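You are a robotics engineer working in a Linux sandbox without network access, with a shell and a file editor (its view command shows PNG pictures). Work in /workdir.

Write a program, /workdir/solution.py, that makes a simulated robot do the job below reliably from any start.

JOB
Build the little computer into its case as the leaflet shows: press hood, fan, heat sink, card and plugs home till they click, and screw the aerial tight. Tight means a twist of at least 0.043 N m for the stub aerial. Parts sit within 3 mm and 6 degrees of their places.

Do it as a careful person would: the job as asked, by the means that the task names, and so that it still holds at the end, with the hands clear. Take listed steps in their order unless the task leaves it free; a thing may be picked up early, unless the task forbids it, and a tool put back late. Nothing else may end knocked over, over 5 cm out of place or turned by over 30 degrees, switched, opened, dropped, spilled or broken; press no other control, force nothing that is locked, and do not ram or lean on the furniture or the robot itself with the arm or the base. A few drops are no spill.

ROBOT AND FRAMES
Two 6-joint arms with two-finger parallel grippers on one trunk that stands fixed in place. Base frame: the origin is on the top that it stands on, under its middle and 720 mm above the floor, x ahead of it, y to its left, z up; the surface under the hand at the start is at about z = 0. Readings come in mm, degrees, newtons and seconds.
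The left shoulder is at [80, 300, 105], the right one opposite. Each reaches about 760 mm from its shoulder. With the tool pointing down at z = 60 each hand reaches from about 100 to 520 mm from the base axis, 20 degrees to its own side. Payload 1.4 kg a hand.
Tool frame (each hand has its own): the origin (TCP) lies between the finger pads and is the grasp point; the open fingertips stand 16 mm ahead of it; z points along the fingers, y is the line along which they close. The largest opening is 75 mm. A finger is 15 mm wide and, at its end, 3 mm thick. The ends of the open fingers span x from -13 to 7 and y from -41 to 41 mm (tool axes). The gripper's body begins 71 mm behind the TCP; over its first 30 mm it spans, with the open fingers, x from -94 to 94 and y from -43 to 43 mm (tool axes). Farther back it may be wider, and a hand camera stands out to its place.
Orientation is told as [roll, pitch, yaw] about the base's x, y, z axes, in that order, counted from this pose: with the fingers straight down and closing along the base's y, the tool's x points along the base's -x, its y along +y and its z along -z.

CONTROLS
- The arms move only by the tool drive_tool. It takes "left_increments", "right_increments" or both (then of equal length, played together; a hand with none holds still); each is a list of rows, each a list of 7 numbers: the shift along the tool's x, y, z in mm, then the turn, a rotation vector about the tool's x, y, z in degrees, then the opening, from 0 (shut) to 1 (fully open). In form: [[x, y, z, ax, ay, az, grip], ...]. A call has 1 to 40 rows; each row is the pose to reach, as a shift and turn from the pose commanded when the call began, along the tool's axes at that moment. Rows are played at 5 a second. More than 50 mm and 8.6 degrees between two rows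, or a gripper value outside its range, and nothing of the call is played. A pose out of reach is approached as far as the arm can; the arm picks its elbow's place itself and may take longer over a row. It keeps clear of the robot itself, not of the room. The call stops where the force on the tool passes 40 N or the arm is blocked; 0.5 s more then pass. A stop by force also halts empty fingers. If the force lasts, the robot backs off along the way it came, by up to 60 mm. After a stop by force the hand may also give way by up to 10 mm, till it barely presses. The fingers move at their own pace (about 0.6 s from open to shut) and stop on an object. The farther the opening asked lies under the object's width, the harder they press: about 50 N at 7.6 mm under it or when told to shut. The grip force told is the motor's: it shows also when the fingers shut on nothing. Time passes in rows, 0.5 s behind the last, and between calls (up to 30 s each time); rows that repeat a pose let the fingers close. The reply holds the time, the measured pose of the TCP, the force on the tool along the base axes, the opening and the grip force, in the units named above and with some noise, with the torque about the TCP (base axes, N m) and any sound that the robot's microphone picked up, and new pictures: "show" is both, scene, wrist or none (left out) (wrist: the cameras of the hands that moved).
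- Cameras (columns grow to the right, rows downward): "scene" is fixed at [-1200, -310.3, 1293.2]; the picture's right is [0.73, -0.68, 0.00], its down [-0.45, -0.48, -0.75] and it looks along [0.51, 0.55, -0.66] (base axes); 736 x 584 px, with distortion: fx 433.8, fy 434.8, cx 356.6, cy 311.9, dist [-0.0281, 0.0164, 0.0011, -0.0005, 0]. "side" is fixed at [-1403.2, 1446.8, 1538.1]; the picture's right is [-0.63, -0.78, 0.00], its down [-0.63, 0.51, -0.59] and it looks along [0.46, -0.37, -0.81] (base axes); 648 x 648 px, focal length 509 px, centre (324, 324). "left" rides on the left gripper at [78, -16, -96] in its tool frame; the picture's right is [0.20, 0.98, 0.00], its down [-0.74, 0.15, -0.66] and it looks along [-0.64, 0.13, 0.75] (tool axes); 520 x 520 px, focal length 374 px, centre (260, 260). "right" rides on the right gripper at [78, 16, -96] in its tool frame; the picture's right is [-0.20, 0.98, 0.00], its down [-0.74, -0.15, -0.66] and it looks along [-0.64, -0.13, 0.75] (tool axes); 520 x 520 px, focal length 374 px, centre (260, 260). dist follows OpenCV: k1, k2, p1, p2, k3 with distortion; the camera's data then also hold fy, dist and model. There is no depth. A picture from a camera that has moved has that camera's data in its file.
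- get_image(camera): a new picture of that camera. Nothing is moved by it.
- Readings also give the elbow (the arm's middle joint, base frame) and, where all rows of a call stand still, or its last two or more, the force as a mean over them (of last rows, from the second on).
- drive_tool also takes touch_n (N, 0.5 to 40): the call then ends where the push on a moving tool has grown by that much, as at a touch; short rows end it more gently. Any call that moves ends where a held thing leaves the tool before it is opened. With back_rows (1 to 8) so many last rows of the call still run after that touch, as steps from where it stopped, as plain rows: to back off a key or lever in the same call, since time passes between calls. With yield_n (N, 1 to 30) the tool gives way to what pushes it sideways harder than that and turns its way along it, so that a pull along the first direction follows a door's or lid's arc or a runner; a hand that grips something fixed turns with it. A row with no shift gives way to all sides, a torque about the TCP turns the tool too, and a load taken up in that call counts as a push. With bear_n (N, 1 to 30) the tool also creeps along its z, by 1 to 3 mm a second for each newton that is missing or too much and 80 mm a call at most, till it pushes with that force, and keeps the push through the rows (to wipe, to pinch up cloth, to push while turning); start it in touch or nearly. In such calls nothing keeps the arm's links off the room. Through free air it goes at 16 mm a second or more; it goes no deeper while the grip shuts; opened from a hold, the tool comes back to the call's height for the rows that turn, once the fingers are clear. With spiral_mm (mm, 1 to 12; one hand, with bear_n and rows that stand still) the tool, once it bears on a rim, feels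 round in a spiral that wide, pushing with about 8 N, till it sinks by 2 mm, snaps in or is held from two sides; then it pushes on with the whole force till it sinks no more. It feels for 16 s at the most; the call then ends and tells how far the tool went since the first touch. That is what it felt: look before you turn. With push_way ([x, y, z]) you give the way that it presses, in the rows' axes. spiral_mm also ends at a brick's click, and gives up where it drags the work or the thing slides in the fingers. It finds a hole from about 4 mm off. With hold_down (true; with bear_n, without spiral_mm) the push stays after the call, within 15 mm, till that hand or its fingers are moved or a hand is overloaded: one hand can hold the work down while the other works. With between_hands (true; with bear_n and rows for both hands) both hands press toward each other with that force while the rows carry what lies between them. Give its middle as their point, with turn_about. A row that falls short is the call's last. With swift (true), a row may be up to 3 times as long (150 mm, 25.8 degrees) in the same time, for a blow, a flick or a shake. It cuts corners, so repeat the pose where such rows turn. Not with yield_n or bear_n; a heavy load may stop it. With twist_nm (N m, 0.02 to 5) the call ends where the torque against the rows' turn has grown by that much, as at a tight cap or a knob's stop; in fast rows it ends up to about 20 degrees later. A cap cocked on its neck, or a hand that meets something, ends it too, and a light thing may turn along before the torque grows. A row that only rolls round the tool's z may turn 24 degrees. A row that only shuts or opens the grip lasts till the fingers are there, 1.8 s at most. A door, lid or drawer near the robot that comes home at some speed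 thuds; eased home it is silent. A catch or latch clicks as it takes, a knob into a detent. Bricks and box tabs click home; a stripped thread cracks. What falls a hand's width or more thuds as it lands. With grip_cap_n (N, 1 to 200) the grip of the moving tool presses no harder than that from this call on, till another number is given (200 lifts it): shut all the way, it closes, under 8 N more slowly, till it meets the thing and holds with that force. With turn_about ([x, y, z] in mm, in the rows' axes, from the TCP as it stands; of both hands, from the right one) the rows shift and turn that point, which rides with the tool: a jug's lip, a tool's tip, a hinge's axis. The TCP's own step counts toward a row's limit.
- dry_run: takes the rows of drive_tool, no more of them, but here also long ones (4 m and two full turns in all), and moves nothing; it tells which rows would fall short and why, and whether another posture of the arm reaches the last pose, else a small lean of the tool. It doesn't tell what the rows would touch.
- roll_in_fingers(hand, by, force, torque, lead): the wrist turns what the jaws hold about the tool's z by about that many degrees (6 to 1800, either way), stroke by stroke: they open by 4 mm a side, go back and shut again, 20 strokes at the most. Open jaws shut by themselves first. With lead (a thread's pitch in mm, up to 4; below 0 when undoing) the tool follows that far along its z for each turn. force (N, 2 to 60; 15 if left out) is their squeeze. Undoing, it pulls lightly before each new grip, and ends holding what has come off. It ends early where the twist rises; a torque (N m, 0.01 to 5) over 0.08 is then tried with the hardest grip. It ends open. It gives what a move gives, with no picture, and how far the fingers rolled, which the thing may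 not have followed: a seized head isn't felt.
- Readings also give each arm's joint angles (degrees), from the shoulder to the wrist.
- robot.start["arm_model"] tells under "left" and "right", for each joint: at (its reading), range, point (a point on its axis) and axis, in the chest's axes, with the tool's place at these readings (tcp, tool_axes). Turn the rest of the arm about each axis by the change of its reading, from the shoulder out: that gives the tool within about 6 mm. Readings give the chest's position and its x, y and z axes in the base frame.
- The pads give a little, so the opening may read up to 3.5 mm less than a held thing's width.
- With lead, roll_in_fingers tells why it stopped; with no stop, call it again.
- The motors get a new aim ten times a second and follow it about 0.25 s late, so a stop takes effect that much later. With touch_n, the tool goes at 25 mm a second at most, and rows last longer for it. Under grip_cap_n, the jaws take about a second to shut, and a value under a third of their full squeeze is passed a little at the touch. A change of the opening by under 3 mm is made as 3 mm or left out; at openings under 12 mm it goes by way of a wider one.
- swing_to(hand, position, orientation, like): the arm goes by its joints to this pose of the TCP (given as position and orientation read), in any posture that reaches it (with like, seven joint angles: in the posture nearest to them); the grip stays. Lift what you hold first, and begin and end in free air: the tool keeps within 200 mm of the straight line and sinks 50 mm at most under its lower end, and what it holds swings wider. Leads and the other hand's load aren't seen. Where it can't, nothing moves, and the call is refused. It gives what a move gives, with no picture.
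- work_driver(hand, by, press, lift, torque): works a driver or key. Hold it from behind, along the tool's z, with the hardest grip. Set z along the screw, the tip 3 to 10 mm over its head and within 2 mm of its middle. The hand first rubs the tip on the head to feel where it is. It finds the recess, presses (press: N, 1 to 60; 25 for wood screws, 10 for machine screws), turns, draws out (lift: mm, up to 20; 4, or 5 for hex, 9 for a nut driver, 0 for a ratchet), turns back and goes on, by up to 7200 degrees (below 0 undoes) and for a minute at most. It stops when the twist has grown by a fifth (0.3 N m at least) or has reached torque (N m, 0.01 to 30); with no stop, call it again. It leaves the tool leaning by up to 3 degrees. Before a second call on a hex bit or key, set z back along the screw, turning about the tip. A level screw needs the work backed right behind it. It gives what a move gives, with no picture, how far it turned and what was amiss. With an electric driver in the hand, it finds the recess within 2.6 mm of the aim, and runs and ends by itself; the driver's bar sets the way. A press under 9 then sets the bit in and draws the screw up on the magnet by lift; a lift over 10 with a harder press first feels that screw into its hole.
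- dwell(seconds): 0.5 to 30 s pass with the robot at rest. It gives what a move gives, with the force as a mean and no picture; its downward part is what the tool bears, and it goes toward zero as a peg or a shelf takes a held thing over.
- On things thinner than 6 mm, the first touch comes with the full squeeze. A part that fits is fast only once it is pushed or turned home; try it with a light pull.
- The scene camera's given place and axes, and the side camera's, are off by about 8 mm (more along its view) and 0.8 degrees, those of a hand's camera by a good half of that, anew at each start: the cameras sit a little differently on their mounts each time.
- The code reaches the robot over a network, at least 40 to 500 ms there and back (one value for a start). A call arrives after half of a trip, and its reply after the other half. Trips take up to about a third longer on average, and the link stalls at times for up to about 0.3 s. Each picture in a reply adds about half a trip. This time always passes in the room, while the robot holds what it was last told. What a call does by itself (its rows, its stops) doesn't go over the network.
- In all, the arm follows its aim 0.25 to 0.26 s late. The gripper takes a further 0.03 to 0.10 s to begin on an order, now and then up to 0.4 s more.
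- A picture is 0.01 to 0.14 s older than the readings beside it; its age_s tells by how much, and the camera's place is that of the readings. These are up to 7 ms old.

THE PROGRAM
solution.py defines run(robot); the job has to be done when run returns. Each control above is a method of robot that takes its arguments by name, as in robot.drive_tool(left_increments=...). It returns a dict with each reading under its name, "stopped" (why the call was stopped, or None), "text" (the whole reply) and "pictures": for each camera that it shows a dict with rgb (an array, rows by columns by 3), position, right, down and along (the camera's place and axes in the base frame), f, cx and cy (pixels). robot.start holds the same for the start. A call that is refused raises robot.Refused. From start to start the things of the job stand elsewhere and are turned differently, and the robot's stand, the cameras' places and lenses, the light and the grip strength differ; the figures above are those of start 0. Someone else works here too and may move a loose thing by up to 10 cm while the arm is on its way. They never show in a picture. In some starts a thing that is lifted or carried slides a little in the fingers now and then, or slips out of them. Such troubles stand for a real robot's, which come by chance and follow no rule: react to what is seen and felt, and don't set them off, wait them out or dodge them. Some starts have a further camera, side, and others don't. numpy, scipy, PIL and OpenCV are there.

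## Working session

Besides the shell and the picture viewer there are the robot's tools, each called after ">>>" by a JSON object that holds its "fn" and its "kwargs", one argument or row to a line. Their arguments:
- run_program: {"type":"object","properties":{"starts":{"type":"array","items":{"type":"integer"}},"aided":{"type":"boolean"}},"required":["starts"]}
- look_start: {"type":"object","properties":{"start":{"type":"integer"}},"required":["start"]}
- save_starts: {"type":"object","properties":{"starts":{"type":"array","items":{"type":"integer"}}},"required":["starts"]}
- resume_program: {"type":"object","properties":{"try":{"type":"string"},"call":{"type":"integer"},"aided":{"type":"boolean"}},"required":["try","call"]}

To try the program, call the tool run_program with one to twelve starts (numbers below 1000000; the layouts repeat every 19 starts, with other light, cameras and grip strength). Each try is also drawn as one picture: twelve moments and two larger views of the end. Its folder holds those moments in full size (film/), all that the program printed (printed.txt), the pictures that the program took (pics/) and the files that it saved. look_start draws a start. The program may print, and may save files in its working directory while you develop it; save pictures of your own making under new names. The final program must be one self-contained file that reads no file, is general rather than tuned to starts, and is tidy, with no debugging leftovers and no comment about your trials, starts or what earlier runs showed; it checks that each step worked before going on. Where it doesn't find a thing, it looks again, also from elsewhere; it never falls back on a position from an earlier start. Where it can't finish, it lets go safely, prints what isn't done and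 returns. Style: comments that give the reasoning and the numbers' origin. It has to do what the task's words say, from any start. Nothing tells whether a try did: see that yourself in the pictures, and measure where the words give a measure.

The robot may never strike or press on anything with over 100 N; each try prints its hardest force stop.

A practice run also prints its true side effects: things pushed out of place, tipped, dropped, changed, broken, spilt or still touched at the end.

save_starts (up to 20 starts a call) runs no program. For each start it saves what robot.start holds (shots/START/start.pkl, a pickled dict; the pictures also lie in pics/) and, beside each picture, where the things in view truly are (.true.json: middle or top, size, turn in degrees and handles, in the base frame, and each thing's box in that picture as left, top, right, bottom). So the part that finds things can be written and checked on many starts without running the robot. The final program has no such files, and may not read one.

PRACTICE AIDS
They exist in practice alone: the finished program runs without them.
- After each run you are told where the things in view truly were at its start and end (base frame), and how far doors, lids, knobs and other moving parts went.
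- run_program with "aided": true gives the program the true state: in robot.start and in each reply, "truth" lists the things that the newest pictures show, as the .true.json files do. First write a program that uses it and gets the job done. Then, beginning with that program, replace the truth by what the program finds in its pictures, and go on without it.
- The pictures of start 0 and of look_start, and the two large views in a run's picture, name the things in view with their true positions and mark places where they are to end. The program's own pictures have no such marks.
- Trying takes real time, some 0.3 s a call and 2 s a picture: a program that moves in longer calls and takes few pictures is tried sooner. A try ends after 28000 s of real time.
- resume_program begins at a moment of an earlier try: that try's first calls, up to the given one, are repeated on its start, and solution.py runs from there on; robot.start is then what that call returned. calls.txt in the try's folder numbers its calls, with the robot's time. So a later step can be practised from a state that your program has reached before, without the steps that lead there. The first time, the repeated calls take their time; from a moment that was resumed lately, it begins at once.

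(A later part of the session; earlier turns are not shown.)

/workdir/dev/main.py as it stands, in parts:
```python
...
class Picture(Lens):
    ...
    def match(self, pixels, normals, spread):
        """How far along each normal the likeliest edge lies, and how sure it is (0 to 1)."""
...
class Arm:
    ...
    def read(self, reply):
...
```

>>> {"fn": "run_program", "kwargs": {
  "starts": [276,277,278,279,280,281,282,283,284,272,288,275],
  "aided": true
}}

```text
start 276: the program ran to its end; ended at 652 s after 621 calls; force stops 0; side effects: none; picture: runs/039_start276/film.png
truly, at the start (base frame, mm): case base middle [251.0, 11.0, 12.0], turned 171.0 degrees; computer board middle [115.0, 165.0, 9.0], turned -136.0 degrees; heat sink middle [280.0, 165.0, 9.0], turned 5.0 degrees; servo card middle [165.0, -252.0, 13.0], turned 34.0 degrees; case hood middle [419.0, 186.0, 22.0], turned 85.0 degrees; cooling fan middle [192.0, -137.0, 8.0], turned 138.0 degrees; stub aerial middle [321.0, -173.0, 58.0], turned -85.0 degrees; trackball receiver middle [281.0, -175.0, 37.0], turned -85.0 degrees; memory stick middle [276.0, -119.0, 41.0], turned -85.0 degrees; trackball ball middle [283.0, -307.0, 25.0], turned -19.0 degrees; wrist rest middle [307.0, 380.0, 12.0], turned 0.0 degrees; small dish middle [283.0, -307.0, 11.0], turned -121.0 degrees; small dish middle [232.0, 295.0, 11.0], turned -90.0 degrees; plug holder middle [298.0, -145.0, 11.0], turned -85.0 degrees; leaflet middle [552.0, -109.0, 118.0], turned -94.0 degrees; resin ball middle [427.0, 535.0, 33.0], turned -90.0 degrees
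truly, at the end (base frame, mm): case base middle [251.0, 11.0, 12.0], turned 171.0 degrees; computer board middle [250.0, 11.0, 25.0], turned 171.0 degrees; heat sink middle [269.0, 16.0, 27.0], turned 81.0 degrees; servo card middle [261.0, -10.0, 31.0], turned -10.0 degrees; case hood middle [251.0, 11.0, 32.0], turned 171.0 degrees; cooling fan middle [270.0, 16.0, 56.0], turned 81.0 degrees; stub aerial middle [222.0, -3.0, 71.0], turned 170.0 degrees; trackball receiver middle [229.0, 15.0, 45.0], turned -6.0 degrees; memory stick middle [231.0, 31.0, 49.0], turned -9.0 degrees; trackball ball middle [283.0, -307.0, 25.0], turned -19.0 degrees; wrist rest middle [307.0, 380.0, 12.0], turned 0.0 degrees; small dish middle [283.0, -307.0, 11.0], turned -121.0 degrees; small dish middle [232.0, 295.0, 11.0], turned -90.0 degrees; key switch middle [287.0, 485.0, 11.0], turned -90.0 degrees; key cap middle [347.0, 470.0, 8.0], turned -90.0 degrees; switch board middle [222.0, 495.0, 7.0], turned -90.0 degrees
plans l-0.5 l-5.7 r-8.1 r-5.6T l0.0 l0.0 r-5.0 r0.0 r-28.0 r-7.6 | retry | wide card rece rece | Trouble with the card: the right arm would fall short. Done: all parts are in, and the aerial is tight.

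start 277: the program ran to its end; ended at 566 s after 497 calls; force stops 0; side effects: none; picture: runs/039_start277/film.png
truly, at the start (base frame, mm): case base middle [335.0, -60.0, 12.0], turned -104.0 degrees; computer board middle [201.0, 185.0, 9.0], turned 132.0 degrees; heat sink middle [343.0, -186.0, 9.0], turned -29.0 degrees; servo card middle [188.0, 16.0, 13.0], turned -5.0 degrees; case hood middle [433.0, 284.0, 22.0], turned 34.0 degrees; cooling fan middle [218.0, -334.0, 8.0], turned -129.0 degrees; stub aerial middle [187.0, -178.0, 58.0], turned -111.0 degrees; trackball receiver middle [151.0, -161.0, 37.0], turned -111.0 degrees; memory stick middle [171.0, -109.0, 41.0], turned -111.0 degrees; trackball ball middle [384.0, -302.0, 25.0], turned 27.0 degrees; small dish middle [384.0, -302.0, 11.0], turned -75.0 degrees; wrist rest middle [307.0, 380.0, 12.0], turned 0.0 degrees; small dish middle [232.0, 295.0, 11.0], turned -90.0 degrees; key cap middle [347.0, 470.0, 8.0], turned -90.0 degrees; key switch middle [287.0, 485.0, 11.0], turned -90.0 degrees; resin ball middle [427.0, 535.0, 33.0], turned -90.0 degrees
truly, at the end (base frame, mm): case base middle [335.0, -60.0, 12.0], turned -104.0 degrees; computer board middle [336.0, -61.0, 25.0], turned -104.0 degrees; heat sink middle [332.0, -42.0, 27.0], turned 76.0 degrees; case hood middle [335.0, -60.0, 32.0], turned -104.0 degrees; cooling fan middle [332.0, -41.0, 56.0], turned -104.0 degrees; stub aerial middle [347.0, -90.0, 71.0], turned 107.0 degrees; trackball receiver middle [331.0, -82.0, 45.0], turned -106.0 degrees; memory stick middle [314.0, -79.0, 49.0], turned 77.0 degrees; wrist rest middle [307.0, 380.0, 12.0], turned 0.0 degrees; small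 dish middle [232.0, 295.0, 11.0], turned -90.0 degrees; trackball ball middle [384.0, -302.0, 25.0], turned 27.0 degrees; small dish middle [384.0, -302.0, 11.0], turned -75.0 degrees; key cap middle [347.0, 470.0, 8.0], turned -90.0 degrees; switch board middle [222.0, 495.0, 7.0], turned -90.0 degrees; key switch middle [287.0, 540.0, 11.0], turned -90.0 degrees; key cap middle [347.0, 535.0, 8.0], turned -90.0 degrees
plans l-6.0 r-5.7 r0.0 l-4.0 r-5.0 r0.0 r-15.9 r-8.1 | retry hood | wide hood aeri | Done: all parts are in, and the aerial is tight.

start 278: the program ran to its end; ended at 750 s after 1360 calls; force stops 0; side effects: none; picture: runs/039_start278/film.png
truly, at the start (base frame, mm): case base middle [183.0, 33.0, 12.0], turned 178.0 degrees; computer board middle [34.0, 153.0, 9.0], turned 120.0 degrees; heat sink middle [334.0, 50.0, 9.0], turned -85.0 degrees; servo card middle [149.0, -291.0, 13.0], turned 51.0 degrees; case hood middle [326.0, 154.0, 22.0], turned -93.0 degrees; cooling fan middle [128.0, -94.0, 8.0], turned 126.0 degrees; stub aerial middle [291.0, -216.0, 58.0], turned -95.0 degrees; trackball receiver middle [251.0, -210.0, 37.0], turned -95.0 degrees; memory stick middle [256.0, -155.0, 41.0], turned -95.0 degrees; plug holder middle [273.0, -184.0, 11.0], turned -95.0 degrees; trackball ball middle [219.0, -317.0, 25.0], turned -13.0 degrees; small dish middle [219.0, -317.0, 11.0], turned -115.0 degrees; wrist rest middle [257.0, 430.0, 12.0], turned 0.0 degrees; leaflet middle [512.0, -95.0, 118.0], turned -86.0 degrees; small dish middle [182.0, 345.0, 11.0], turned -90.0 degrees; key cap middle [297.0, 520.0, 8.0], turned -90.0 degrees
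truly, at the end (base frame, mm): case base middle [183.0, 33.0, 12.0], turned 178.0 degrees; computer board middle [184.0, 33.0, 25.0], turned 178.0 degrees; heat sink middle [202.0, 40.0, 27.0], turned -3.0 degrees; case hood middle [183.0, 33.0, 32.0], turned 177.0 degrees; cooling fan middle [202.0, 40.0, 56.0], turned 177.0 degrees; stub aerial middle [157.0, 16.0, 71.0], turned 117.0 degrees; trackball receiver middle [162.0, 34.0, 45.0], turned -3.0 degrees; memory stick middle [162.0, 51.0, 49.0], turned -3.0 degrees; trackball ball middle [219.0, -317.0, 25.0], turned -13.0 degrees; small dish middle [219.0, -317.0, 11.0], turned -115.0 degrees; wrist rest middle [257.0, 430.0, 12.0], turned 0.0 degrees; small dish middle [182.0, 345.0, 11.0], turned -90.0 degrees; key cap middle [297.0, 520.0, 8.0], turned -90.0 degrees; plug holder middle [275.0, -183.0, 11.0], turned -95.0 degrees; key switch middle [237.0, 535.0, 11.0], turned -90.0 degrees; switch board middle [172.0, 545.0, 7.0], turned -90.0 degrees
plans r-7.0T l-11.0 r-10.2T l0.0 l-5.7 r-13.4T l0.0 l0.0 l-5.0 r-1.5 r-15.1 r-8.7 | retry | wide boar boar card aeri aeri | Trouble with the board: the right arm would fall short. Trouble with the board: the left arm would fall short. Done: all parts are in, and the aerial is tight.

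start 279: the program ran to its end; ended at 1007 s after 760 calls; force stops 0; side effects: none; picture: runs/039_start279/film.png
truly, at the start (base frame, mm): case base middle [260.0, 138.0, 12.0], turned -93.0 degrees; computer board middle [104.0, 124.0, 9.0], turned 127.0 degrees; heat sink middle [89.0, -3.0, 9.0], turned -131.0 degrees; servo card middle [146.0, 258.0, 13.0], turned -12.0 degrees; case hood middle [408.0, 375.0, 22.0], turned 112.0 degrees; cooling fan middle [294.0, -1.0, 8.0], turned -7.0 degrees; stub aerial middle [235.0, -94.0, 58.0], turned -88.0 degrees; trackball receiver middle [195.0, -94.0, 37.0], turned -88.0 degrees; memory stick middle [193.0, -38.0, 41.0], turned -88.0 degrees; trackball ball middle [317.0, -227.0, 25.0], turned 45.0 degrees; small dish middle [317.0, -227.0, 11.0], turned -57.0 degrees; leaflet middle [473.0, 64.0, 118.0], turned -89.0 degrees; small dish middle [182.0, 445.0, 11.0], turned -90.0 degrees; wrist rest middle [257.0, 530.0, 12.0], turned 0.0 degrees; plug holder middle [214.0, -65.0, 11.0], turned -88.0 degrees; key cap middle [297.0, 620.0, 8.0], turned -90.0 degrees
truly, at the end (base frame, mm): case base middle [260.0, 138.0, 12.0], turned -93.0 degrees; computer board middle [259.0, 138.0, 25.0], turned -93.0 degrees; heat sink middle [252.0, 156.0, 27.0], turned 86.0 degrees; servo card middle [279.0, 150.0, 31.0], turned -94.0 degrees; case hood middle [260.0, 138.0, 32.0], turned -93.0 degrees; cooling fan middle [253.0, 156.0, 56.0], turned 87.0 degrees; stub aerial middle [276.0, 111.0, 71.0], turned 147.0 degrees; trackball receiver middle [258.0, 116.0, 45.0], turned 86.0 degrees; memory stick middle [241.0, 116.0, 49.0], turned -93.0 degrees; trackball ball middle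 [317.0, -227.0, 25.0], turned 45.0 degrees; small dish middle [182.0, 445.0, 11.0], turned -90.0 degrees; small dish middle [317.0, -227.0, 11.0], turned -57.0 degrees; wrist rest middle [257.0, 530.0, 12.0], turned 0.0 degrees; key cap middle [297.0, 620.0, 8.0], turned -90.0 degrees; key switch middle [237.0, 635.0, 11.0], turned -90.0 degrees; plug holder middle [214.0, -64.0, 11.0], turned -88.0 degrees
plans l-1.1 r-7.7T l-12.5 l-6.1T l0.0 l0.0 l-5.0 l-5.0 l-0.8 r-10.6 l-8.4 | retry | wide heat card hood fan aeri | Trouble with the heat sink: the right arm was stopped: stopped in row 6 (right hand): the held thing left the tool; the commanded pose is now the meas Trouble with the fan: the fan is not where it was. Done: all parts are in, and the aerial is tight.

start 280: the program ran to its end; ended at 946 s after 772 calls; force stops 0; side effects: none; picture: runs/039_start280/film.png
truly, at the start (base frame, mm): case base middle [268.0, 28.0, 12.0], turned 98.0 degrees; computer board middle [126.0, 24.0, 9.0], turned 46.0 degrees; case hood middle [433.0, 323.0, 22.0], turned 70.0 degrees; cooling fan middle [122.0, -134.0, 8.0], turned -18.0 degrees; stub aerial middle [237.0, -215.0, 58.0], turned -100.0 degrees; memory stick middle [207.0, -151.0, 41.0], turned -100.0 degrees; trackball ball middle [265.0, -320.0, 25.0], turned 50.0 degrees; small dish middle [265.0, -320.0, 11.0], turned -52.0 degrees; wrist rest middle [257.0, 430.0, 12.0], turned 0.0 degrees; plug holder middle [222.0, -182.0, 11.0], turned -100.0 degrees; small dish middle [182.0, 345.0, 11.0], turned -90.0 degrees; key cap middle [297.0, 520.0, 8.0], turned -90.0 degrees; leaflet middle [466.0, 17.0, 118.0], turned -89.0 degrees; resin ball middle [377.0, 585.0,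 33.0], turned -90.0 degrees; ball rest middle [377.0, 585.0, 6.0], turned -90.0 degrees; key cap middle [297.0, 585.0, 8.0], turned -90.0 degrees
truly, at the end (base frame, mm): case base middle [268.0, 27.0, 12.0], turned 98.0 degrees; computer board middle [268.0, 27.0, 25.0], turned 98.0 degrees; case hood middle [268.0, 27.0, 32.0], turned 98.0 degrees; cooling fan middle [279.0, 10.0, 56.0], turned 98.0 degrees; stub aerial middle [246.0, 50.0, 71.0], turned -52.0 degrees; trackball ball middle [265.0, -320.0, 25.0], turned 50.0 degrees; small dish middle [265.0, -320.0, 11.0], turned -52.0 degrees; wrist rest middle [257.0, 430.0, 12.0], turned 0.0 degrees; small dish middle [182.0, 345.0, 11.0], turned -90.0 degrees; key cap middle [297.0, 520.0, 8.0], turned -90.0 degrees; plug holder middle [223.0, -182.0, 11.0], turned -100.0 degrees; key switch middle [237.0, 535.0, 11.0], turned -90.0 degrees; switch board middle [172.0, 545.0, 7.0], turned -90.0 degrees; key cap middle [297.0, 585.0, 8.0], turned -90.0 degrees; key switch middle [237.0, 590.0, 11.0], turned -90.0 degrees; resin ball middle [377.0, 585.0, 33.0], turned -90.0 degrees
plans r-0.7 r-5.7 l0.0 r0.0 l-2.0T l0.0 l-5.0 r-4.0 r-12.4 r-10.6 | retry card card card card card card card card card card card card | wide boar card hood hood fan aeri stic | Trouble with the card: the card does not go in. Done: all parts are in, and the aerial is tight.

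start 281: the program ran to its end; ended at 844 s after 674 calls; force stops 0; side effects: none; picture: runs/039_start281/film.png
truly, at the start (base frame, mm): case base middle [338.0, -267.0, 12.0], turned -100.0 degrees; computer board middle [94.0, -101.0, 9.0], turned -136.0 degrees; heat sink middle [345.0, -384.0, 9.0], turned 60.0 degrees; servo card middle [341.0, -448.0, 13.0], turned 144.0 degrees; case hood middle [349.0, -32.0, 22.0], turned -69.0 degrees; cooling fan middle [210.0, -206.0, 8.0], turned -173.0 degrees; stub aerial middle [279.0, -473.0, 58.0], turned -91.0 degrees; trackball receiver middle [239.0, -470.0, 37.0], turned -91.0 degrees; memory stick middle [241.0, -414.0, 41.0], turned -91.0 degrees; resin ball middle [427.0, 335.0, 33.0], turned -90.0 degrees; trackball ball middle [149.0, -539.0, 25.0], turned 2.0 degrees; small dish middle [149.0, -539.0, 11.0], turned -100.0 degrees; ball rest middle [427.0, 335.0, 6.0], turned -90.0 degrees; key cap middle [347.0, 270.0, 8.0], turned -90.0 degrees; key cap middle [347.0, 335.0, 8.0], turned -90.0 degrees; wrist rest middle [307.0, 180.0, 12.0], turned 0.0 degrees
truly, at the end (base frame, mm): case base middle [338.0, -267.0, 12.0], turned -100.0 degrees; computer board middle [338.0, -267.0, 25.0], turned -100.0 degrees; heat sink middle [334.0, -248.0, 27.0], turned 80.0 degrees; servo card middle [360.0, -257.0, 31.0], turned -99.0 degrees; case hood middle [338.0, -267.0, 32.0], turned -99.0 degrees; cooling fan middle [333.0, -248.0, 56.0], turned 171.0 degrees; stub aerial middle [352.0, -296.0, 71.0], turned -99.0 degrees; trackball receiver middle [335.0, -289.0, 45.0], turned -102.0 degrees; memory stick middle [318.0, -286.0, 49.0], turned -100.0 degrees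; key switch middle [287.0, 340.0, 11.0], turned -90.0 degrees; switch board middle [222.0, 295.0, 7.0], turned -90.0 degrees; key switch middle [287.0, 285.0, 11.0], turned -90.0 degrees; plug holder middle [261.0, -442.0, 11.0], turned -91.0 degrees; key cap middle [347.0, 335.0, 8.0], turned -90.0 degrees; key cap middle [347.0, 270.0, 8.0], turned -90.0 degrees; trackball base middle [311.0, 480.0, 36.0], turned -90.0 degrees
plans r0.0 r-5.7 r-5.7 r-5.7 r0.0 r0.0 r-5.0 r0.0 r-21.0 r-8.7 | retry rece rece rece | wide heat card card hood hood | Trouble with the heat sink: the heat sink is not where it was. Trouble with the heat sink: the right arm was stopped: stopped in row 6 (right hand): the held thing left the tool; the commanded pose is now the meas Done: all parts are in, and the aerial is tight.

start 282: the program ran to its end; ended at 758 s after 723 calls; force stops 0; side effects: none; picture: runs/039_start282/film.png
truly, at the start (base frame, mm): case base middle [309.0, 2.0, 12.0], turned -72.0 degrees; computer board middle [190.0, 149.0, 9.0], turned 154.0 degrees; heat sink middle [429.0, 179.0, 9.0], turned -139.0 degrees; servo card middle [304.0, -116.0, 13.0], turned 37.0 degrees; case hood middle [396.0, 311.0, 22.0], turned -173.0 degrees; cooling fan middle [388.0, -255.0, 8.0], turned 163.0 degrees; stub aerial middle [267.0, -200.0, 58.0], turned -90.0 degrees; trackball receiver middle [227.0, -197.0, 37.0], turned -90.0 degrees; memory stick middle [227.0, -141.0, 41.0], turned -90.0 degrees; wrist rest middle [307.0, 430.0, 12.0], turned 0.0 degrees; small dish middle [232.0, 345.0, 11.0], turned -90.0 degrees; plug holder middle [247.0, -170.0, 11.0], turned -90.0 degrees; trackball ball middle [177.0, -280.0, 25.0],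 turned 9.0 degrees; small dish middle [177.0, -280.0, 11.0], turned -93.0 degrees; key cap middle [347.0, 520.0, 8.0], turned -90.0 degrees; leaflet middle [575.0, -88.0, 118.0], turned -86.0 degrees
truly, at the end (base frame, mm): case base middle [309.0, 3.0, 12.0], turned -72.0 degrees; computer board middle [310.0, 3.0, 25.0], turned -71.0 degrees; case hood middle [309.0, 3.0, 32.0], turned -72.0 degrees; cooling fan middle [296.0, 17.0, 56.0], turned 18.0 degrees; stub aerial middle [335.0, -16.0, 71.0], turned -161.0 degrees; trackball receiver middle [317.0, -18.0, 45.0], turned -71.0 degrees; memory stick middle [300.0, -23.0, 49.0], turned -72.0 degrees; small dish middle [232.0, 345.0, 11.0], turned -90.0 degrees; trackball ball middle [177.0, -280.0, 25.0], turned 9.0 degrees; wrist rest middle [307.0, 430.0, 12.0], turned 0.0 degrees; small dish middle [177.0, -280.0, 11.0], turned -93.0 degrees; plug holder middle [247.0, -170.0, 11.0], turned -90.0 degrees; key switch middle [287.0, 535.0, 11.0], turned -90.0 degrees; key cap middle [347.0, 520.0, 8.0], turned -90.0 degrees; switch board middle [222.0, 545.0, 7.0], turned -90.0 degrees; key cap middle [347.0, 585.0, 8.0], turned -90.0 degrees
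plans l0.0 l-5.7 r-2.5 l-1.3T l-1.5T r-2.0 r-6.1 r-4.0 r-19.4 l-5.5 | retry | wide card hood rece | Trouble with the hood: the hood is not where it was. Done: all parts are in, and the aerial is tight.

start 283: the program ran to its end; ended at 898 s after 735 calls; force stops 0; side effects: none; picture: runs/039_start283/film.png
truly, at the start (base frame, mm): case base middle [319.0, 64.0, 12.0], turned -94.0 degrees; computer board middle [303.0, 258.0, 9.0], turned -99.0 degrees; heat sink middle [375.0, 227.0, 9.0], turned -37.0 degrees; servo card middle [162.0, 171.0, 13.0], turned -101.0 degrees; case hood middle [460.0, 301.0, 22.0], turned -168.0 degrees; cooling fan middle [217.0, 49.0, 8.0], turned -46.0 degrees; stub aerial middle [277.0, -163.0, 58.0], turned -76.0 degrees; trackball receiver middle [238.0, -171.0, 37.0], turned -76.0 degrees; memory stick middle [224.0, -116.0, 41.0], turned -76.0 degrees; small dish middle [232.0, 395.0, 11.0], turned -90.0 degrees; small dish middle [208.0, -263.0, 11.0], turned -99.0 degrees; wrist rest middle [307.0, 480.0, 12.0], turned 0.0 degrees; plug holder middle [251.0, -139.0, 11.0], turned -76.0 degrees; leaflet middle [559.0, -42.0, 118.0], turned -79.0 degrees; key cap middle [347.0, 570.0, 8.0], turned -90.0 degrees; key switch middle [287.0, 585.0, 11.0], turned -90.0 degrees
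truly, at the end (base frame, mm): case base middle [319.0, 64.0, 12.0], turned -94.0 degrees; computer board middle [319.0, 63.0, 25.0], turned -94.0 degrees; heat sink middle [313.0, 82.0, 27.0], turned -4.0 degrees; servo card middle [339.0, 76.0, 31.0], turned -94.0 degrees; case hood middle [319.0, 64.0, 32.0], turned -94.0 degrees; cooling fan middle [312.0, 82.0, 56.0], turned -94.0 degrees; stub aerial middle [335.0, 36.0, 71.0], turned -122.0 degrees; trackball receiver middle [318.0, 41.0, 45.0], turned 84.0 degrees; memory stick middle [301.0, 42.0, 49.0], turned 85.0 degrees; small dish middle [232.0, 395.0, 11.0], turned -90.0 degrees; small dish middle [208.0, -263.0, 11.0], turned -99.0 degrees; wrist rest middle [307.0, 480.0, 12.0], turned 0.0 degrees; plug holder middle [252.0, -138.0, 11.0], turned -76.0 degrees; key switch middle [287.0, 585.0, 11.0], turned -90.0 degrees; key cap middle [347.0, 570.0, 8.0], turned -90.0 degrees; switch board middle [222.0, 595.0, 7.0], turned -90.0 degrees
plans l0.0 l-5.7 l-16.9 l0.0 l0.0T l0.0 l-5.0 r-4.0 r-13.0 r-5.2 | retry | wide boar card hood hold rece | Trouble with the heat sink: the heat sink is not where it was. Done: all parts are in, and the aerial is tight.

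start 284: the program ran to its end; ended at 636 s after 518 calls; force stops 0; side effects: none; picture: runs/039_start284/film.png
truly, at the start (base frame, mm): case base middle [258.0, -10.0, 12.0], turned -174.0 degrees; computer board middle [101.0, 115.0, 9.0], turned 54.0 degrees; heat sink middle [137.0, -121.0, 9.0], turned -17.0 degrees; servo card middle [271.0, -294.0, 13.0], turned -169.0 degrees; case hood middle [335.0, 210.0, 22.0], turned -40.0 degrees; cooling fan middle [210.0, -189.0, 8.0], turned 139.0 degrees; memory stick middle [288.0, -139.0, 41.0], turned -83.0 degrees; wrist rest middle [257.0, 330.0, 12.0], turned 0.0 degrees; key cap middle [297.0, 420.0, 8.0], turned -90.0 degrees; plug holder middle [311.0, -164.0, 11.0], turned -83.0 degrees; leaflet middle [534.0, -153.0, 118.0], turned -97.0 degrees; resin ball middle [377.0, 485.0, 33.0], turned -90.0 degrees; ball rest middle [377.0, 485.0, 6.0], turned -90.0 degrees; trackball ball middle [217.0, -385.0, 25.0], turned 31.0 degrees; small dish middle [217.0, -385.0, 11.0], turned -71.0 degrees; key cap middle [297.0, 485.0, 8.0], turned -90.0 degrees
truly, at the end (base frame, mm): case base middle [258.0, -10.0, 12.0], turned -174.0 degrees; computer board middle [257.0, -10.0, 25.0], turned -174.0 degrees; heat sink middle [274.0, 0.0, 27.0], turned 96.0 degrees; servo card middle [273.0, -28.0, 31.0], turned -173.0 degrees; case hood middle [258.0, -10.0, 32.0], turned -174.0 degrees; cooling fan middle [275.0, 0.0, 56.0], turned -83.0 degrees; memory stick middle [234.0, 4.0, 49.0], turned 6.0 degrees; wrist rest middle [257.0, 330.0, 12.0], turned 0.0 degrees; trackball ball middle [217.0, -385.0, 25.0], turned 31.0 degrees; small dish middle [217.0, -385.0, 11.0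], turned -71.0 degrees; key cap middle [297.0, 420.0, 8.0], turned -90.0 degrees; small dish middle [182.0, 245.0, 11.0], turned -90.0 degrees; switch board middle [172.0, 445.0, 7.0], turned -90.0 degrees; key cap middle [297.0, 485.0, 8.0], turned -90.0 degrees; resin ball middle [377.0, 485.0, 33.0], turned -90.0 degrees; ball rest middle [377.0, 485.0, 6.0], turned -90.0 degrees
plans l0.0 l-5.7 r0.0 l-2.5 r-5.0 r0.0 r-12.4 r-5.4 | retry | wide hood hood | Done: all parts are in, and the aerial is tight.

start 272: the program ran to its end; ended at 919 s after 708 calls; force stops 0; side effects: none; picture: runs/039_start272/film.png
truly, at the start (base frame, mm): case base middle [288.0, 92.0, 12.0], turned 6.0 degrees; computer board middle [195.0, 214.0, 9.0], turned 19.0 degrees; heat sink middle [150.0, 33.0, 9.0], turned 28.0 degrees; servo card middle [319.0, -56.0, 13.0], turned -3.0 degrees; case hood middle [366.0, 329.0, 22.0], turned -88.0 degrees; cooling fan middle [102.0, -128.0, 8.0], turned 94.0 degrees; stub aerial middle [275.0, -198.0, 58.0], turned -102.0 degrees; trackball receiver middle [236.0, -188.0, 37.0], turned -102.0 degrees; memory stick middle [248.0, -133.0, 41.0], turned -102.0 degrees; trackball ball middle [392.0, -305.0, 25.0], turned 26.0 degrees; small dish middle [392.0, -305.0, 11.0], turned -76.0 degrees; wrist rest middle [307.0, 430.0, 12.0], turned 0.0 degrees; small dish middle [232.0, 345.0, 11.0], turned -90.0 degrees; plug holder middle [261.0, -165.0, 11.0], turned -102.0 degrees; key cap middle [347.0, 520.0, 8.0], turned -90.0 degrees; leaflet middle [548.0, 52.0, 118.0], turned -90.0 degrees
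truly, at the end (base frame, mm): case base middle [288.0, 92.0, 12.0], turned 6.0 degrees; computer board middle [287.0, 92.0, 25.0], turned 6.0 degrees; heat sink middle [270.0, 82.0, 27.0], turned -173.0 degrees; servo card middle [271.0, 109.0, 31.0], turned 5.0 degrees; case hood middle [288.0, 92.0, 32.0], turned 6.0 degrees; cooling fan middle [270.0, 82.0, 56.0], turned -174.0 degrees; stub aerial middle [311.0, 112.0, 71.0], turned -144.0 degrees; trackball receiver middle [309.0, 94.0, 45.0], turned 7.0 degrees; memory stick middle [311.0, 77.0, 49.0], turned 6.0 degrees; small dish middle [232.0, 345.0, 11.0], turned -90.0 degrees; wrist rest middle [307.0, 430.0, 12.0], turned 0.0 degrees; trackball ball middle [392.0, -305.0, 25.0], turned 26.0 degrees; small dish middle [392.0, -305.0, 11.0], turned -76.0 degrees; plug holder middle [261.0, -165.0, 11.0], turned -102.0 degrees; key switch middle [287.0, 535.0, 11.0], turned -90.0 degrees; key cap middle [347.0, 520.0, 8.0], turned -90.0 degrees
plans l0.0 l0.0 l-5.7 l0.0 l0.0 l-9.0 r-8.0 r-15.6 r-8.1 | retry aeri aeri rece | wide boar hood fan fan base | Trouble with the board: the board is not where it was. Done: all parts are in, and the aerial is tight.

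start 288: the program ran to its end; ended at 741 s after 677 calls; force stops 0; side effects: none; picture: runs/039_start288/film.png
truly, at the start (base frame, mm): case base middle [328.0, -59.0, 12.0], turned 72.0 degrees; computer board middle [212.0, 98.0, 9.0], turned 114.0 degrees; heat sink middle [133.0, -240.0, 9.0], turned 24.0 degrees; servo card middle [255.0, -199.0, 13.0], turned -174.0 degrees; case hood middle [377.0, 143.0, 22.0], turned -61.0 degrees; cooling fan middle [182.0, -151.0, 8.0], turned -61.0 degrees; stub aerial middle [321.0, -328.0, 58.0], turned -86.0 degrees; trackball receiver middle [281.0, -329.0, 37.0], turned -86.0 degrees; memory stick middle [277.0, -273.0, 41.0], turned -86.0 degrees; wrist rest middle [307.0, 330.0, 12.0], turned 0.0 degrees; plug holder middle [299.0, -300.0, 11.0], turned -86.0 degrees; key cap middle [347.0, 420.0, 8.0], turned -90.0 degrees; trackball ball middle [331.0, -426.0, 25.0], turned 39.0 degrees; small dish middle [331.0, -426.0, 11.0], turned -63.0 degrees; leaflet middle [552.0, -179.0, 118.0], turned -87.0 degrees; small dish middle [232.0, 245.0, 11.0], turned -90.0 degrees
truly, at the end (base frame, mm): case base middle [328.0, -59.0, 12.0], turned 72.0 degrees; computer board middle [327.0, -60.0, 25.0], turned 72.0 degrees; heat sink middle [329.0, -79.0, 27.0], turned 162.0 degrees; servo card middle [305.0, -67.0, 30.0], turned -109.0 degrees; case hood middle [328.0, -59.0, 32.0], turned 72.0 degrees; cooling fan middle [330.0, -79.0, 56.0], turned -108.0 degrees; stub aerial middle [318.0, -29.0, 71.0], turned -18.0 degrees; memory stick middle [350.0, -44.0, 49.0], turned -108.0 degrees; wrist rest middle [307.0, 330.0, 12.0], turned 0.0 degrees; plug holder middle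 [298.0, -299.0, 11.0], turned -86.0 degrees; trackball ball middle [331.0, -426.0, 25.0], turned 39.0 degrees; switch board middle [222.0, 445.0, 7.0], turned -90.0 degrees; small dish middle [331.0, -426.0, 11.0], turned -63.0 degrees; key cap middle [347.0, 420.0, 8.0], turned -90.0 degrees; small dish middle [232.0, 245.0, 11.0], turned -90.0 degrees; key switch middle [287.0, 490.0, 11.0], turned -90.0 degrees
plans r0.0 r-0.9 r-18.4 r0.0 l0.0T r0.0 r-5.0 r-3.4 r-12.0 r-8.3 | retry | wide boar base fan | Trouble with the board: no free way for the right arm. Done: all parts are in, and the aerial is tight.

start 275: the program ran to its end; ended at 655 s after 555 calls; force stops 0; side effects: none; picture: runs/039_start275/film.png
truly, at the start (base frame, mm): case base middle [180.0, 9.0, 12.0], turned -42.0 degrees; computer board middle [172.0, 179.0, 9.0], turned 79.0 degrees; heat sink middle [52.0, 65.0, 9.0], turned 24.0 degrees; case hood middle [296.0, 217.0, 22.0], turned -4.0 degrees; stub aerial middle [247.0, -190.0, 58.0], turned -82.0 degrees; trackball receiver middle [207.0, -193.0, 37.0], turned -82.0 degrees; memory stick middle [199.0, -138.0, 41.0], turned -82.0 degrees; leaflet middle [481.0, -100.0, 118.0], turned -90.0 degrees; wrist rest middle [257.0, 430.0, 12.0], turned 0.0 degrees; trackball ball middle [194.0, -348.0, 25.0], turned 26.0 degrees; small dish middle [194.0, -348.0, 11.0], turned -76.0 degrees; small dish middle [182.0, 345.0, 11.0], turned -90.0 degrees; plug holder middle [223.0, -163.0, 11.0], turned -82.0 degrees; key cap middle [297.0, 520.0, 8.0], turned -90.0 degrees; resin ball middle [377.0, 585.0, 33.0], turned -90.0 degrees; key switch middle [237.0, 535.0, 11.0], turned -90.0 degrees
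truly, at the end (base frame, mm): case base middle [180.0, 9.0, 12.0], turned -42.0 degrees; computer board middle [181.0, 9.0, 25.0], turned -42.0 degrees; case hood middle [180.0, 9.0, 32.0], turned -42.0 degrees; cooling fan middle [162.0, 15.0, 56.0], turned 138.0 degrees; stub aerial middle [212.0, 5.0, 71.0], turned -42.0 degrees; trackball receiver middle [197.0, -5.0, 45.0], turned 137.0 degrees; memory stick middle [186.0, -18.0, 49.0], turned -43.0 degrees; trackball ball middle [194.0, -348.0, 25.0], turned 26.0 degrees; small dish middle [194.0, -348.0, 11.0], turned -76.0 degrees; wrist rest middle [257.0, 430.0, 12.0], turned 0.0 degrees; small dish middle [182.0, 345.0, 11.0], turned -90.0 degrees; key cap middle [297.0, 520.0, 8.0], turned -90.0 degrees; key switch middle [237.0, 535.0, 11.0], turned -90.0 degrees; plug holder middle [223.0, -163.0, 11.0], turned -82.0 degrees; switch board middle [172.0, 545.0, 7.0], turned -90.0 degrees; key cap middle [297.0, 585.0, 8.0], turned -90.0 degrees
plans l-0.9 l-11.6T l-5.7 r-1.2 l0.0 r-8.2 r0.0 r-20.8 l-4.6 | retry | wide boar base heat card hood aeri | Done: all parts are in, and the aerial is tight.
```

```bash
cd /workdir; grep -a "PLAN card\|DIPPED card\|Trouble\|  press\|settled card\|WIDE" runs/039_start280/verbose.txt | sed -n '1,60p' | cut -c1-160; awk '/PLAN card/{f++} f==1' runs/039_start280/verbose.txt | head -60 | cut -c1-190
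```

```text
   WIDE board
  press 20 [-0.1, 0.0, 22.2] [-0.   0.2  0.5 -0.6 -0.4 -0. ]
PLAN card left 4.7 0 board 0.0
   WIDE card
  DIPPED card [0. 0.] [ 0.2  0.3  5.6 -0.1 -0.2  0.1]
  DIPPED card [0. 0.] [ 0.2  0.   5.6 -0.1  0.1 -0.2]
  DIPPED card [1. 0.] [ 0.1 -0.1  5.6 -0.2  0.3 -0.2]
  DIPPED card [-1.  0.] [-1.9 -0.4  6.7 -0.3  0.2  0.1]
  DIPPED card [0.  0.9] [-0.8 -1.5  6.8 -0.2  0.3  0.1]
  DIPPED card [ 0.  -0.9] [ 0.3  0.8  5.8 -0.4 -0.1 -0.2]
  DIPPED card [1.9 0. ] [ 0.7  0.4  5.6 -0.3  0.2 -0.1]
  DIPPED card [-1.9  0. ] [-3.3  0.2  7.  -0.5  0.3 -0.1]
  DIPPED card [1. 1.] [-0.3 -1.   7.1 -0.5  0.2 -0. ]
  DIPPED card [-1. -1.] [-1.6  0.6  6.9 -0.5  0.4  0.1]
  DIPPED card [ 1. -1.] [ 0.6  0.3  5.7 -0.4  0.1 -0.1]
  DIPPED card [-1.  1.] [-1.2 -0.9  6.8 -0.1  0.3  0.2]
Trouble with the card: the card does not go in.
PLAN card right 4.7 0 board 0.0
  DIPPED card [0. 0.] [ 1.  -0.5  4.2 -0.6  0.1 -0.1]
  press 20 [1.0, 2.3, 21.7] [ 0.   1.   0.1 -0.5 -0.5  0. ]
  settled card True [ 0.2 -0.4 -0.6 -0.1  2.   1. ]
   WIDE hood
   WIDE hood
  press 20 [-2.5, 1.9, 20.7] [ 0.1  0.3  0.4 -0.5 -0.1  0.1]
   WIDE fan
  press 20 [1.3, -1.6, 23.5] [ 0.   0.2  0.4 -0.4  0.5  0. ]
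   WIDE aerial
  press 20 [0.1, 1.1, 22.6] [ 0.   0.5  0.2 -0.2  0.2  0. ]
   WIDE stick
  press 20 [0.1, -0.8, 19.2] [-0.   1.1  0.4 -0.   0.3 -0.2]
PLAN card left 4.7 0 board 0.0
   see 153 card 0.67 px 506 innov [-1.82  1.01  1.93  0.28  0.14 -0.08] own [-0.16  0.28  0.02  0.01 -0.02  0.01] 0.10s 
  hover [  2.06   2.73 -55.36   0.45  -0.83   0.44] [ 0.25  0.09 -0.45  0.47 -0.63 -0.09]
   see 156 card 0.66 px 615 innov [ 0.79  1.8   0.67 -0.23  0.04 -0.24] own [ 0.03  0.12 -0.   -0.01 -0.   -0.03] 0.11s 
  hover [-4.2   6.16 -1.   -0.53 -0.51 -0.48] [-0.5  -0.13 -0.09  0.07  0.75 -0.13]
   see 159 card 0.61 px 658 innov [-0.37  0.15 -0.38 -0.2  -0.08 -0.01] own [-0.03  0.05 -0.   -0.01 -0.01  0.  ] 0.12s 
  hover [-0.45  0.74 -0.02  0.08 -0.11  0.13] [-0.09 -0.07  0.12 -0.18  0.   -0.22]
   see 161 card 0.65 px 698 innov [ 0.07 -0.12 -0.21  0.07 -0.05 -0.15] own [ 0.01 -0.02 -0.    0.   -0.   -0.02] 0.11s 
  down [ 0.54  1.44 -2.9   0.11  0.13  0.09] [-0.06 -0.34 -0.01  0.47 -0.16 -0.06] [0.8, -1.2, 4.9]
   see 163 card 0.65 px 698 innov [-0.18  0.01  0.02  0.08 -0.09 -0.14] own [-0.    0.    0.    0.   -0.01 -0.01] 0.11s 
  down [ 0.28  1.22 -2.83  0.08  0.03  0.07] [ 0.01 -0.33 -0.05  0.39  0.05  0.01] [-0.5, 2.5, 4.2]
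   WIDE card
   see 164 card 0.61 px 460 innov [-0.28 -0.64  0.95  1.96 -0.26 -0.77] own [ 0.02 -0.69  1.29  1.48 -0.27 -0.65] 0.09s 
   see 166 card 0.65 px 462 innov [-0.24 -0.08 -0.17  0.18  0.08  0.12] own [-0.05 -0.03  0.02  0.11  0.03  0.07] 0.07s 
  lifted 3.8 [ 0.82  0.05 -1.22  1.32 -0.32 -0.61] [ 0.06  0.62  0.38 -0.27  0.01 -0.04]
STATE 166 card_picked t 209.0 cpu 22.8
   see 169 base 0.79 px 1051 innov [ 0.04 -1.9   0.69  0.    0.18  0.47] own [ 0.06 -0.14  0.02  0.03  0.01  0.12] 0.08s 
   see 169 board 0.74 px 1838 innov [-0.13  0.54  1.29 -0.34 -0.34  0.01] own [-0.31  0.13  0.26 -0.18 -0.18 -0.  ] 0.04s 
   see 169 card 0.65 px 485 innov [ 0.32  0.14  0.73 -0.16  0.5  -0.59] own [-0.11  0.03  0.24 -0.13  0.5  -0.27] 0.04s 
  offset card [-1.58  7.22 45.95  1.12 -0.1  -0.61] [True, True] True [ 0.17  0.08  0.37 -0.12  0.17  0.09] [2.4, -5.3, 1.3] 213.4
  miss [ 5.38  9.57  0.08  3.78 -6.6  -0.47]
   see 172 base 0.75 px 1138 innov [-1.1   1.41 -0.43  0.09 -0.1  -0.2 ] own [-0.07  0.16 -0.01  0.   -0.   -0.02] 0.06s 
   see 172 board 0.72 px 1910 innov [ 0.14  0.49  0.81 -0.05 -0.34 -0.11] own [-0.07  0.1   0.07 -0.02 -0.12 -0.04] 0.04s 
   see 172 card 0.63 px 488 innov [ 0.53  0.15  0.76 -0.2   0.11 -0.55] own [0. 0. 0. 0. 0. 0.] 0.04s 
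  offset card [ 1.21 -1.97 20.79 -0.21  0.12  0.36] [True, True] True [ 0.01 -0.03  0.14 -0.12  0.07  0.09] [0.6, 0.3, 2.9] 216.3
  miss [ 4.36 -0.83 -0.02  0.81 -2.32  0.38]
   see 175 base 0.76 px 1135 innov [-0.21  0.26 -0.2   0.07 -0.07 -0.09] own [-0.02  0.   -0.    0.   -0.   -0.01] 0.06s 
   see 175 board 0.72 px 1865 innov [ 0.25  0.35  0.7  -0.16 -0.22 -0.03] own [-0.02  0.04  0.03 -0.05 -0.06 -0.01] 0.04s 
   see 175 card 0.64 px 490 innov [ 0.45  0.09  0.53 -0.28  0.06 -0.52] own [0. 0. 0. 0. 0. 0.] 0.04s 
  offset card [-1.82 -0.01 10.45 -0.2   1.1   0.13] [True, True] True [ 0.05 -0.14  0.07 -0.17 -0.18  0.12] [1.4, -0.2, 2.4] 219.2
  miss [-0.74  0.38 -0.02  0.12  0.31  0.14]
   see 178 base 0.75 px 1144 innov [-0.06  0.09 -0.2   0.09  0.06 -0.01] own [ 0.02 -0.01 -0.    0.    0.   -0.  ] 0.20s 
   see 178 board 0.72 px 1859 innov [ 0.23  0.26  0.61 -0.07 -0.1   0.07] own [-0.01  0.02  0.02 -0.02 -0.02  0.01] 0.04s 
   see 178 card 0.65 px 493 innov [ 0.55  0.07  0.77 -0.38  0.16 -0.39] own [0. 0. 0. 0. 0. 0.] 0.04s 
  offset card [-1.58 -0.2  10.52 -0.3   0.62  0.12] [True, True] True [ 0.08  0.21 -0.4   0.31  0.04  0.22] [-0.4, 0.6, 2.2] 222.1
  miss [-0.49  0.21 -0.02  0.02 -0.18  0.13]
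   see 180 base 0.77 px 1113 innov [-0.04 -0.3  -0.53  0.12 -0.04  0.09] own [ 0.05 -0.17 -0.    0.   -0.    0.06] 0.06s 
   see 180 board 0.72 px 1750 innov [0.55 0.07 0.36 0.01 0.05 0.01] own [ 0.05 -0.02 -0.03  0.    0.01  0.  ] 0.04s 
   see 180 card 0.64 px 486 innov [ 0.42 -0.02  0.28 -0.3  -0.23 -0.32] own [0. 0. 0. 0. 0. 0.] 0.04s 
  offset card [ 0.21  0.34  5.58 -0.12 -0.25  0.05] [True, True] True [ 0.08  0.21 -0.4   0.31  0.04  0.22] [-0.8, 3.2, 4.8] 224.8
  DIPPED card [0. 0.] [ 0.2  0.3  5.6 -0.1 -0.2  0.1]
RETRY card
   see 182 base 0.66 px 1165 innov [ 0.99  0.57  1.04  0.21  0.1  -0.15] own [ 0.15  0.02  0.01  0.01  0.01 -0.04] 0.19s 
   see 182 board 0.39 px 1840 innov [-0.46 -2.33  1.02  0.43 -0.49 -0.38] own [0. 0. 0. 0. 0. 0.] 0.04s FAIL
   see 182 card 0.65 px 489 innov [ 0.61 -0.01  0.53 -0.42 -0.46 -0.33] own [ 0.2  -0.07  0.11 -0.3  -0.26 -0.14] 0.04s 
  offset card [ 0.35 -2.05 16.58 -0.79 -0.85  0.08] [True, False] True [-0.13  0.48  0.35 -0.56  0.42 -0.03] [0.8, 2.3, -4.6] 227.0
  miss [ 2.7  -1.19 -0.06 -0.06 -2.62  0.08]
   see 185 base 0.75 px 1137 innov [-1.19 -0.31 -0.33 -0.03  0.08 -0.01] own [-0.07 -0.03 -0.   -0.    0.    0.01] 0.06s 
   see 185 board 0.75 px 1818 innov [ 0.37 -0.8   0.42 -0.12  0.04  0.01] own [ 0.03 -0.12  0.02 -0.02  0.01 -0.  ] 0.04s 
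   see 185 card 0.62 px 485 innov [ 0.22 -0.01  0.25 -0.21  0.05 -0.18] own [0. 0. 0. 0. 0. 0.] 0.04s 
  offset card [ 0.42  1.22 11.21 -0.03  0.29 -0.02] [True, True] True [ 0.05  0.07 -0.37  0.61 -0.06  0.03] [0.2, -0.6, 1.7] 230.0
  miss [ 1.68  1.69 -0.02  0.35 -0.63 -0.01]
   see 188 base 0.77 px 1123 innov [-0.21  0.32 -0.6  -0.04 -0.08  0.06] own [-0.02  0.03 -0.   -0.   -0.    0.01] 0.06s 
   see 188 board 0.73 px 1874 innov [ 0.42 -0.53  0.51 -0.16  0.03 -0.03] own [ 0.03 -0.08  0.02 -0.02  0.   -0.  ] 0.04s 
   see 188 card 0.63 px 491 innov [ 0.36  0.04  0.53 -0.23  0.08 -0.19] own [0. 0. 0. 0. 0. 0.] 0.05s 
  offset card [-0.87  0.18  9.02 -0.13  0.71 -0.14] [True, True] True [ 0.01  0.05  0.2  -0.16 -0.14 -0.1 ] [0.8, 1.5, 1.8] 232.9
  miss [-0.09  0.47 -0.01  0.11  0.15 -0.13]
   see 190 base 0.74 px 1116 innov [-0.18  0.29 -0.45  0.02 -0.03 -0.04] own [-0.04  0.19 -0.   -0.   -0.   -0.03] 0.22s 
   see 190 board 0.72 px 1801 innov [ 0.5  -0.49  0.43 -0.1   0.11  0.22] own [ 0.03 -0.07  0.   -0.01  0.01  0.02] 0.04s 
   see 190 card 0.64 px 489 innov [ 0.5   0.02  0.39 -0.22 -0.4  -0.1 ] own [0. 0. 0. 0. 0. 0.] 0.05s 
```

```bash
cd /workdir; cat > dev/_t.py <<'E'
import re,glob,numpy as np,collections,sys
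num=lambda s: np.array([float(x) for x in s.split()])
for pat in sys.argv[1:]:
  rows=[]
  for f in sorted(glob.glob(f'/workdir/runs/{pat}_*/verbose.txt')):
    L=open(f,errors='ignore').read().split('\n')
    cur=None
    for l in L:
        if l.startswith('PLAN'):
            w=l.split(); name=w[1] if w[1]!='heat' else 'heat sink'
            cur=dict(run=f.split('/')[3],name=name,plan=l,dips=[],wide=False,picked=False,ok=False); rows.append(cur)
        if cur is None: continue
        if l.startswith('   WIDE '+cur['name']) and not cur['picked']: cur['wide']=True
        if l.startswith('  lifted'): cur['picked']=True
        m=re.match(r'  DIPPED .*?\[(.*?)\] \[(.*?)\]',l)
        if m: cur['dips'].append(num(m[2]))
        if l.startswith('  settled'): cur['ok']=True
  by=collections.defaultdict(list)
  for r in rows:
    if r['dips']: by[r['name']].append(r)
  print(pat)
  for n,rs in by.items():
    print(f'{n:9}',' '.join(('*' if r['wide'] else '')+'/'.join(str(d[2]) for d in r['dips'][-4:])+('' if r['ok'] else 'X') for r in rs))
E
python dev/_t.py 031 038 039
```

```text
031
board     2.2 0.6 0.9 0.5 1.3 1.0 1.1 0.9 2.0 0.7 0.8 1.2
heat sink 1.0 3.1 1.0 1.0 0.2 1.0 0.8 0.9 0.4 0.7 0.1 1.1
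card      3.5 4.9 3.4 5.0 4.5 4.9 3.7 4.2 2.9 4.3 5.0 7.6/7.4/6.4/3.4
hood      1.9 2.1 2.6 1.6 2.2 1.8 2.9 2.1 13.7/6.2/13.7/14.0X 3.2 3.3 2.1 2.5
fan       0.5 1.4 1.7 0.5 0.0 1.2 1.1 1.0 1.4 4.6/-0.1 1.0 1.3
aerial    3.3 3.1 1.3 2.6 6.9/6.1/6.2/1.1 2.5 2.5 1.8 1.9 6.9/2.2 2.6 2.8
receiver  5.3 3.4 6.6 *5.3 *7.5 4.7 4.2 3.7 6.0 5.9 3.7 4.5
stick     8.2 *9.7/10.2/10.3/8.8 8.8 9.0 9.6 8.8 7.4 *8.4 8.2 8.9 9.3 *9.4
038
board     8.3/7.8/1.2 1.1 *2.1 1.3 *1.2 *0.5 *2.3 1.0 2.6/2.9/2.8X 1.5 2.5/9.0/2.3/2.2 1.1 *0.5
heat sink 0.5 *1.8 *1.7 *1.3 0.9 1.1 0.8 *1.2 0.9 1.2 1.1 0.3
card      4.8 *4.2 4.9 *4.7 2.7 3.9 3.8 6.7/5.6/5.4 4.1 *4.8 4.0 *4.7
hood      3.3 *2.4 *1.4 *2.7 *2.0 *1.6 *2.2 *2.1 *1.7 1.4 1.7 1.8
fan       1.5 1.4 *4.6/4.5/4.6/-0.3 1.6 *6.9/6.8/2.1 *0.9 *1.3 *7.7/2.7 0.9 1.2 0.3 1.2
aerial    *1.9 2.9 *7.8/2.1 2.7 3.0 *6.7/6.4/6.6/1.5 8.8/4.0 3.6 2.3 *2.6 1.5 *3.0 1.0
receiver  4.4 5.1 *4.6 *4.7 *3.6 5.1 5.0 5.8 5.7 1.6 7.8 3.7
stick     9.6 6.3 *9.8 9.2 8.8 9.8 7.9 *7.6 8.2 9.7 8.5 8.8
039
board     *0.5 *1.0 0.5 2.8 0.7 1.5 *0.8 1.7 0.8 *1.1 1.8 1.2
heat sink 1.4 *1.3 0.9 0.7 1.3 1.4 1.4 0.1 0.3 -0.1 1.8 0.9
card      4.2 *4.0 *4.6 4.8 *3.3 *3.1 *7.1/6.9/5.7/6.8X 4.2 *3.4 *4.8 *4.9 4.3 5.3
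hood      2.1 *1.7 1.9 *6.5/3.6 2.1 3.5 *1.9 *2.9 4.2 *1.9 *2.7 2.2
fan       *0.7 1.3 0.6 0.5 0.7 *0.6 *0.5 1.5 0.5 1.1 0.8 *0.9
aerial    7.5/6.3/2.8 *2.5 2.8 *2.9 *3.2 *3.1 *2.1 3.1 1.3 2.9 3.0 2.4
receiver  8.3/5.0 4.8 *6.3 5.6 3.9 2.0 6.1 8.5/8.6/8.6/5.3 *5.6 *4.5 4.2 3.2
stick     8.9 8.3 8.5 9.1 9.0 6.4 *8.0 8.8 9.3 9.5 9.7 9.6
```

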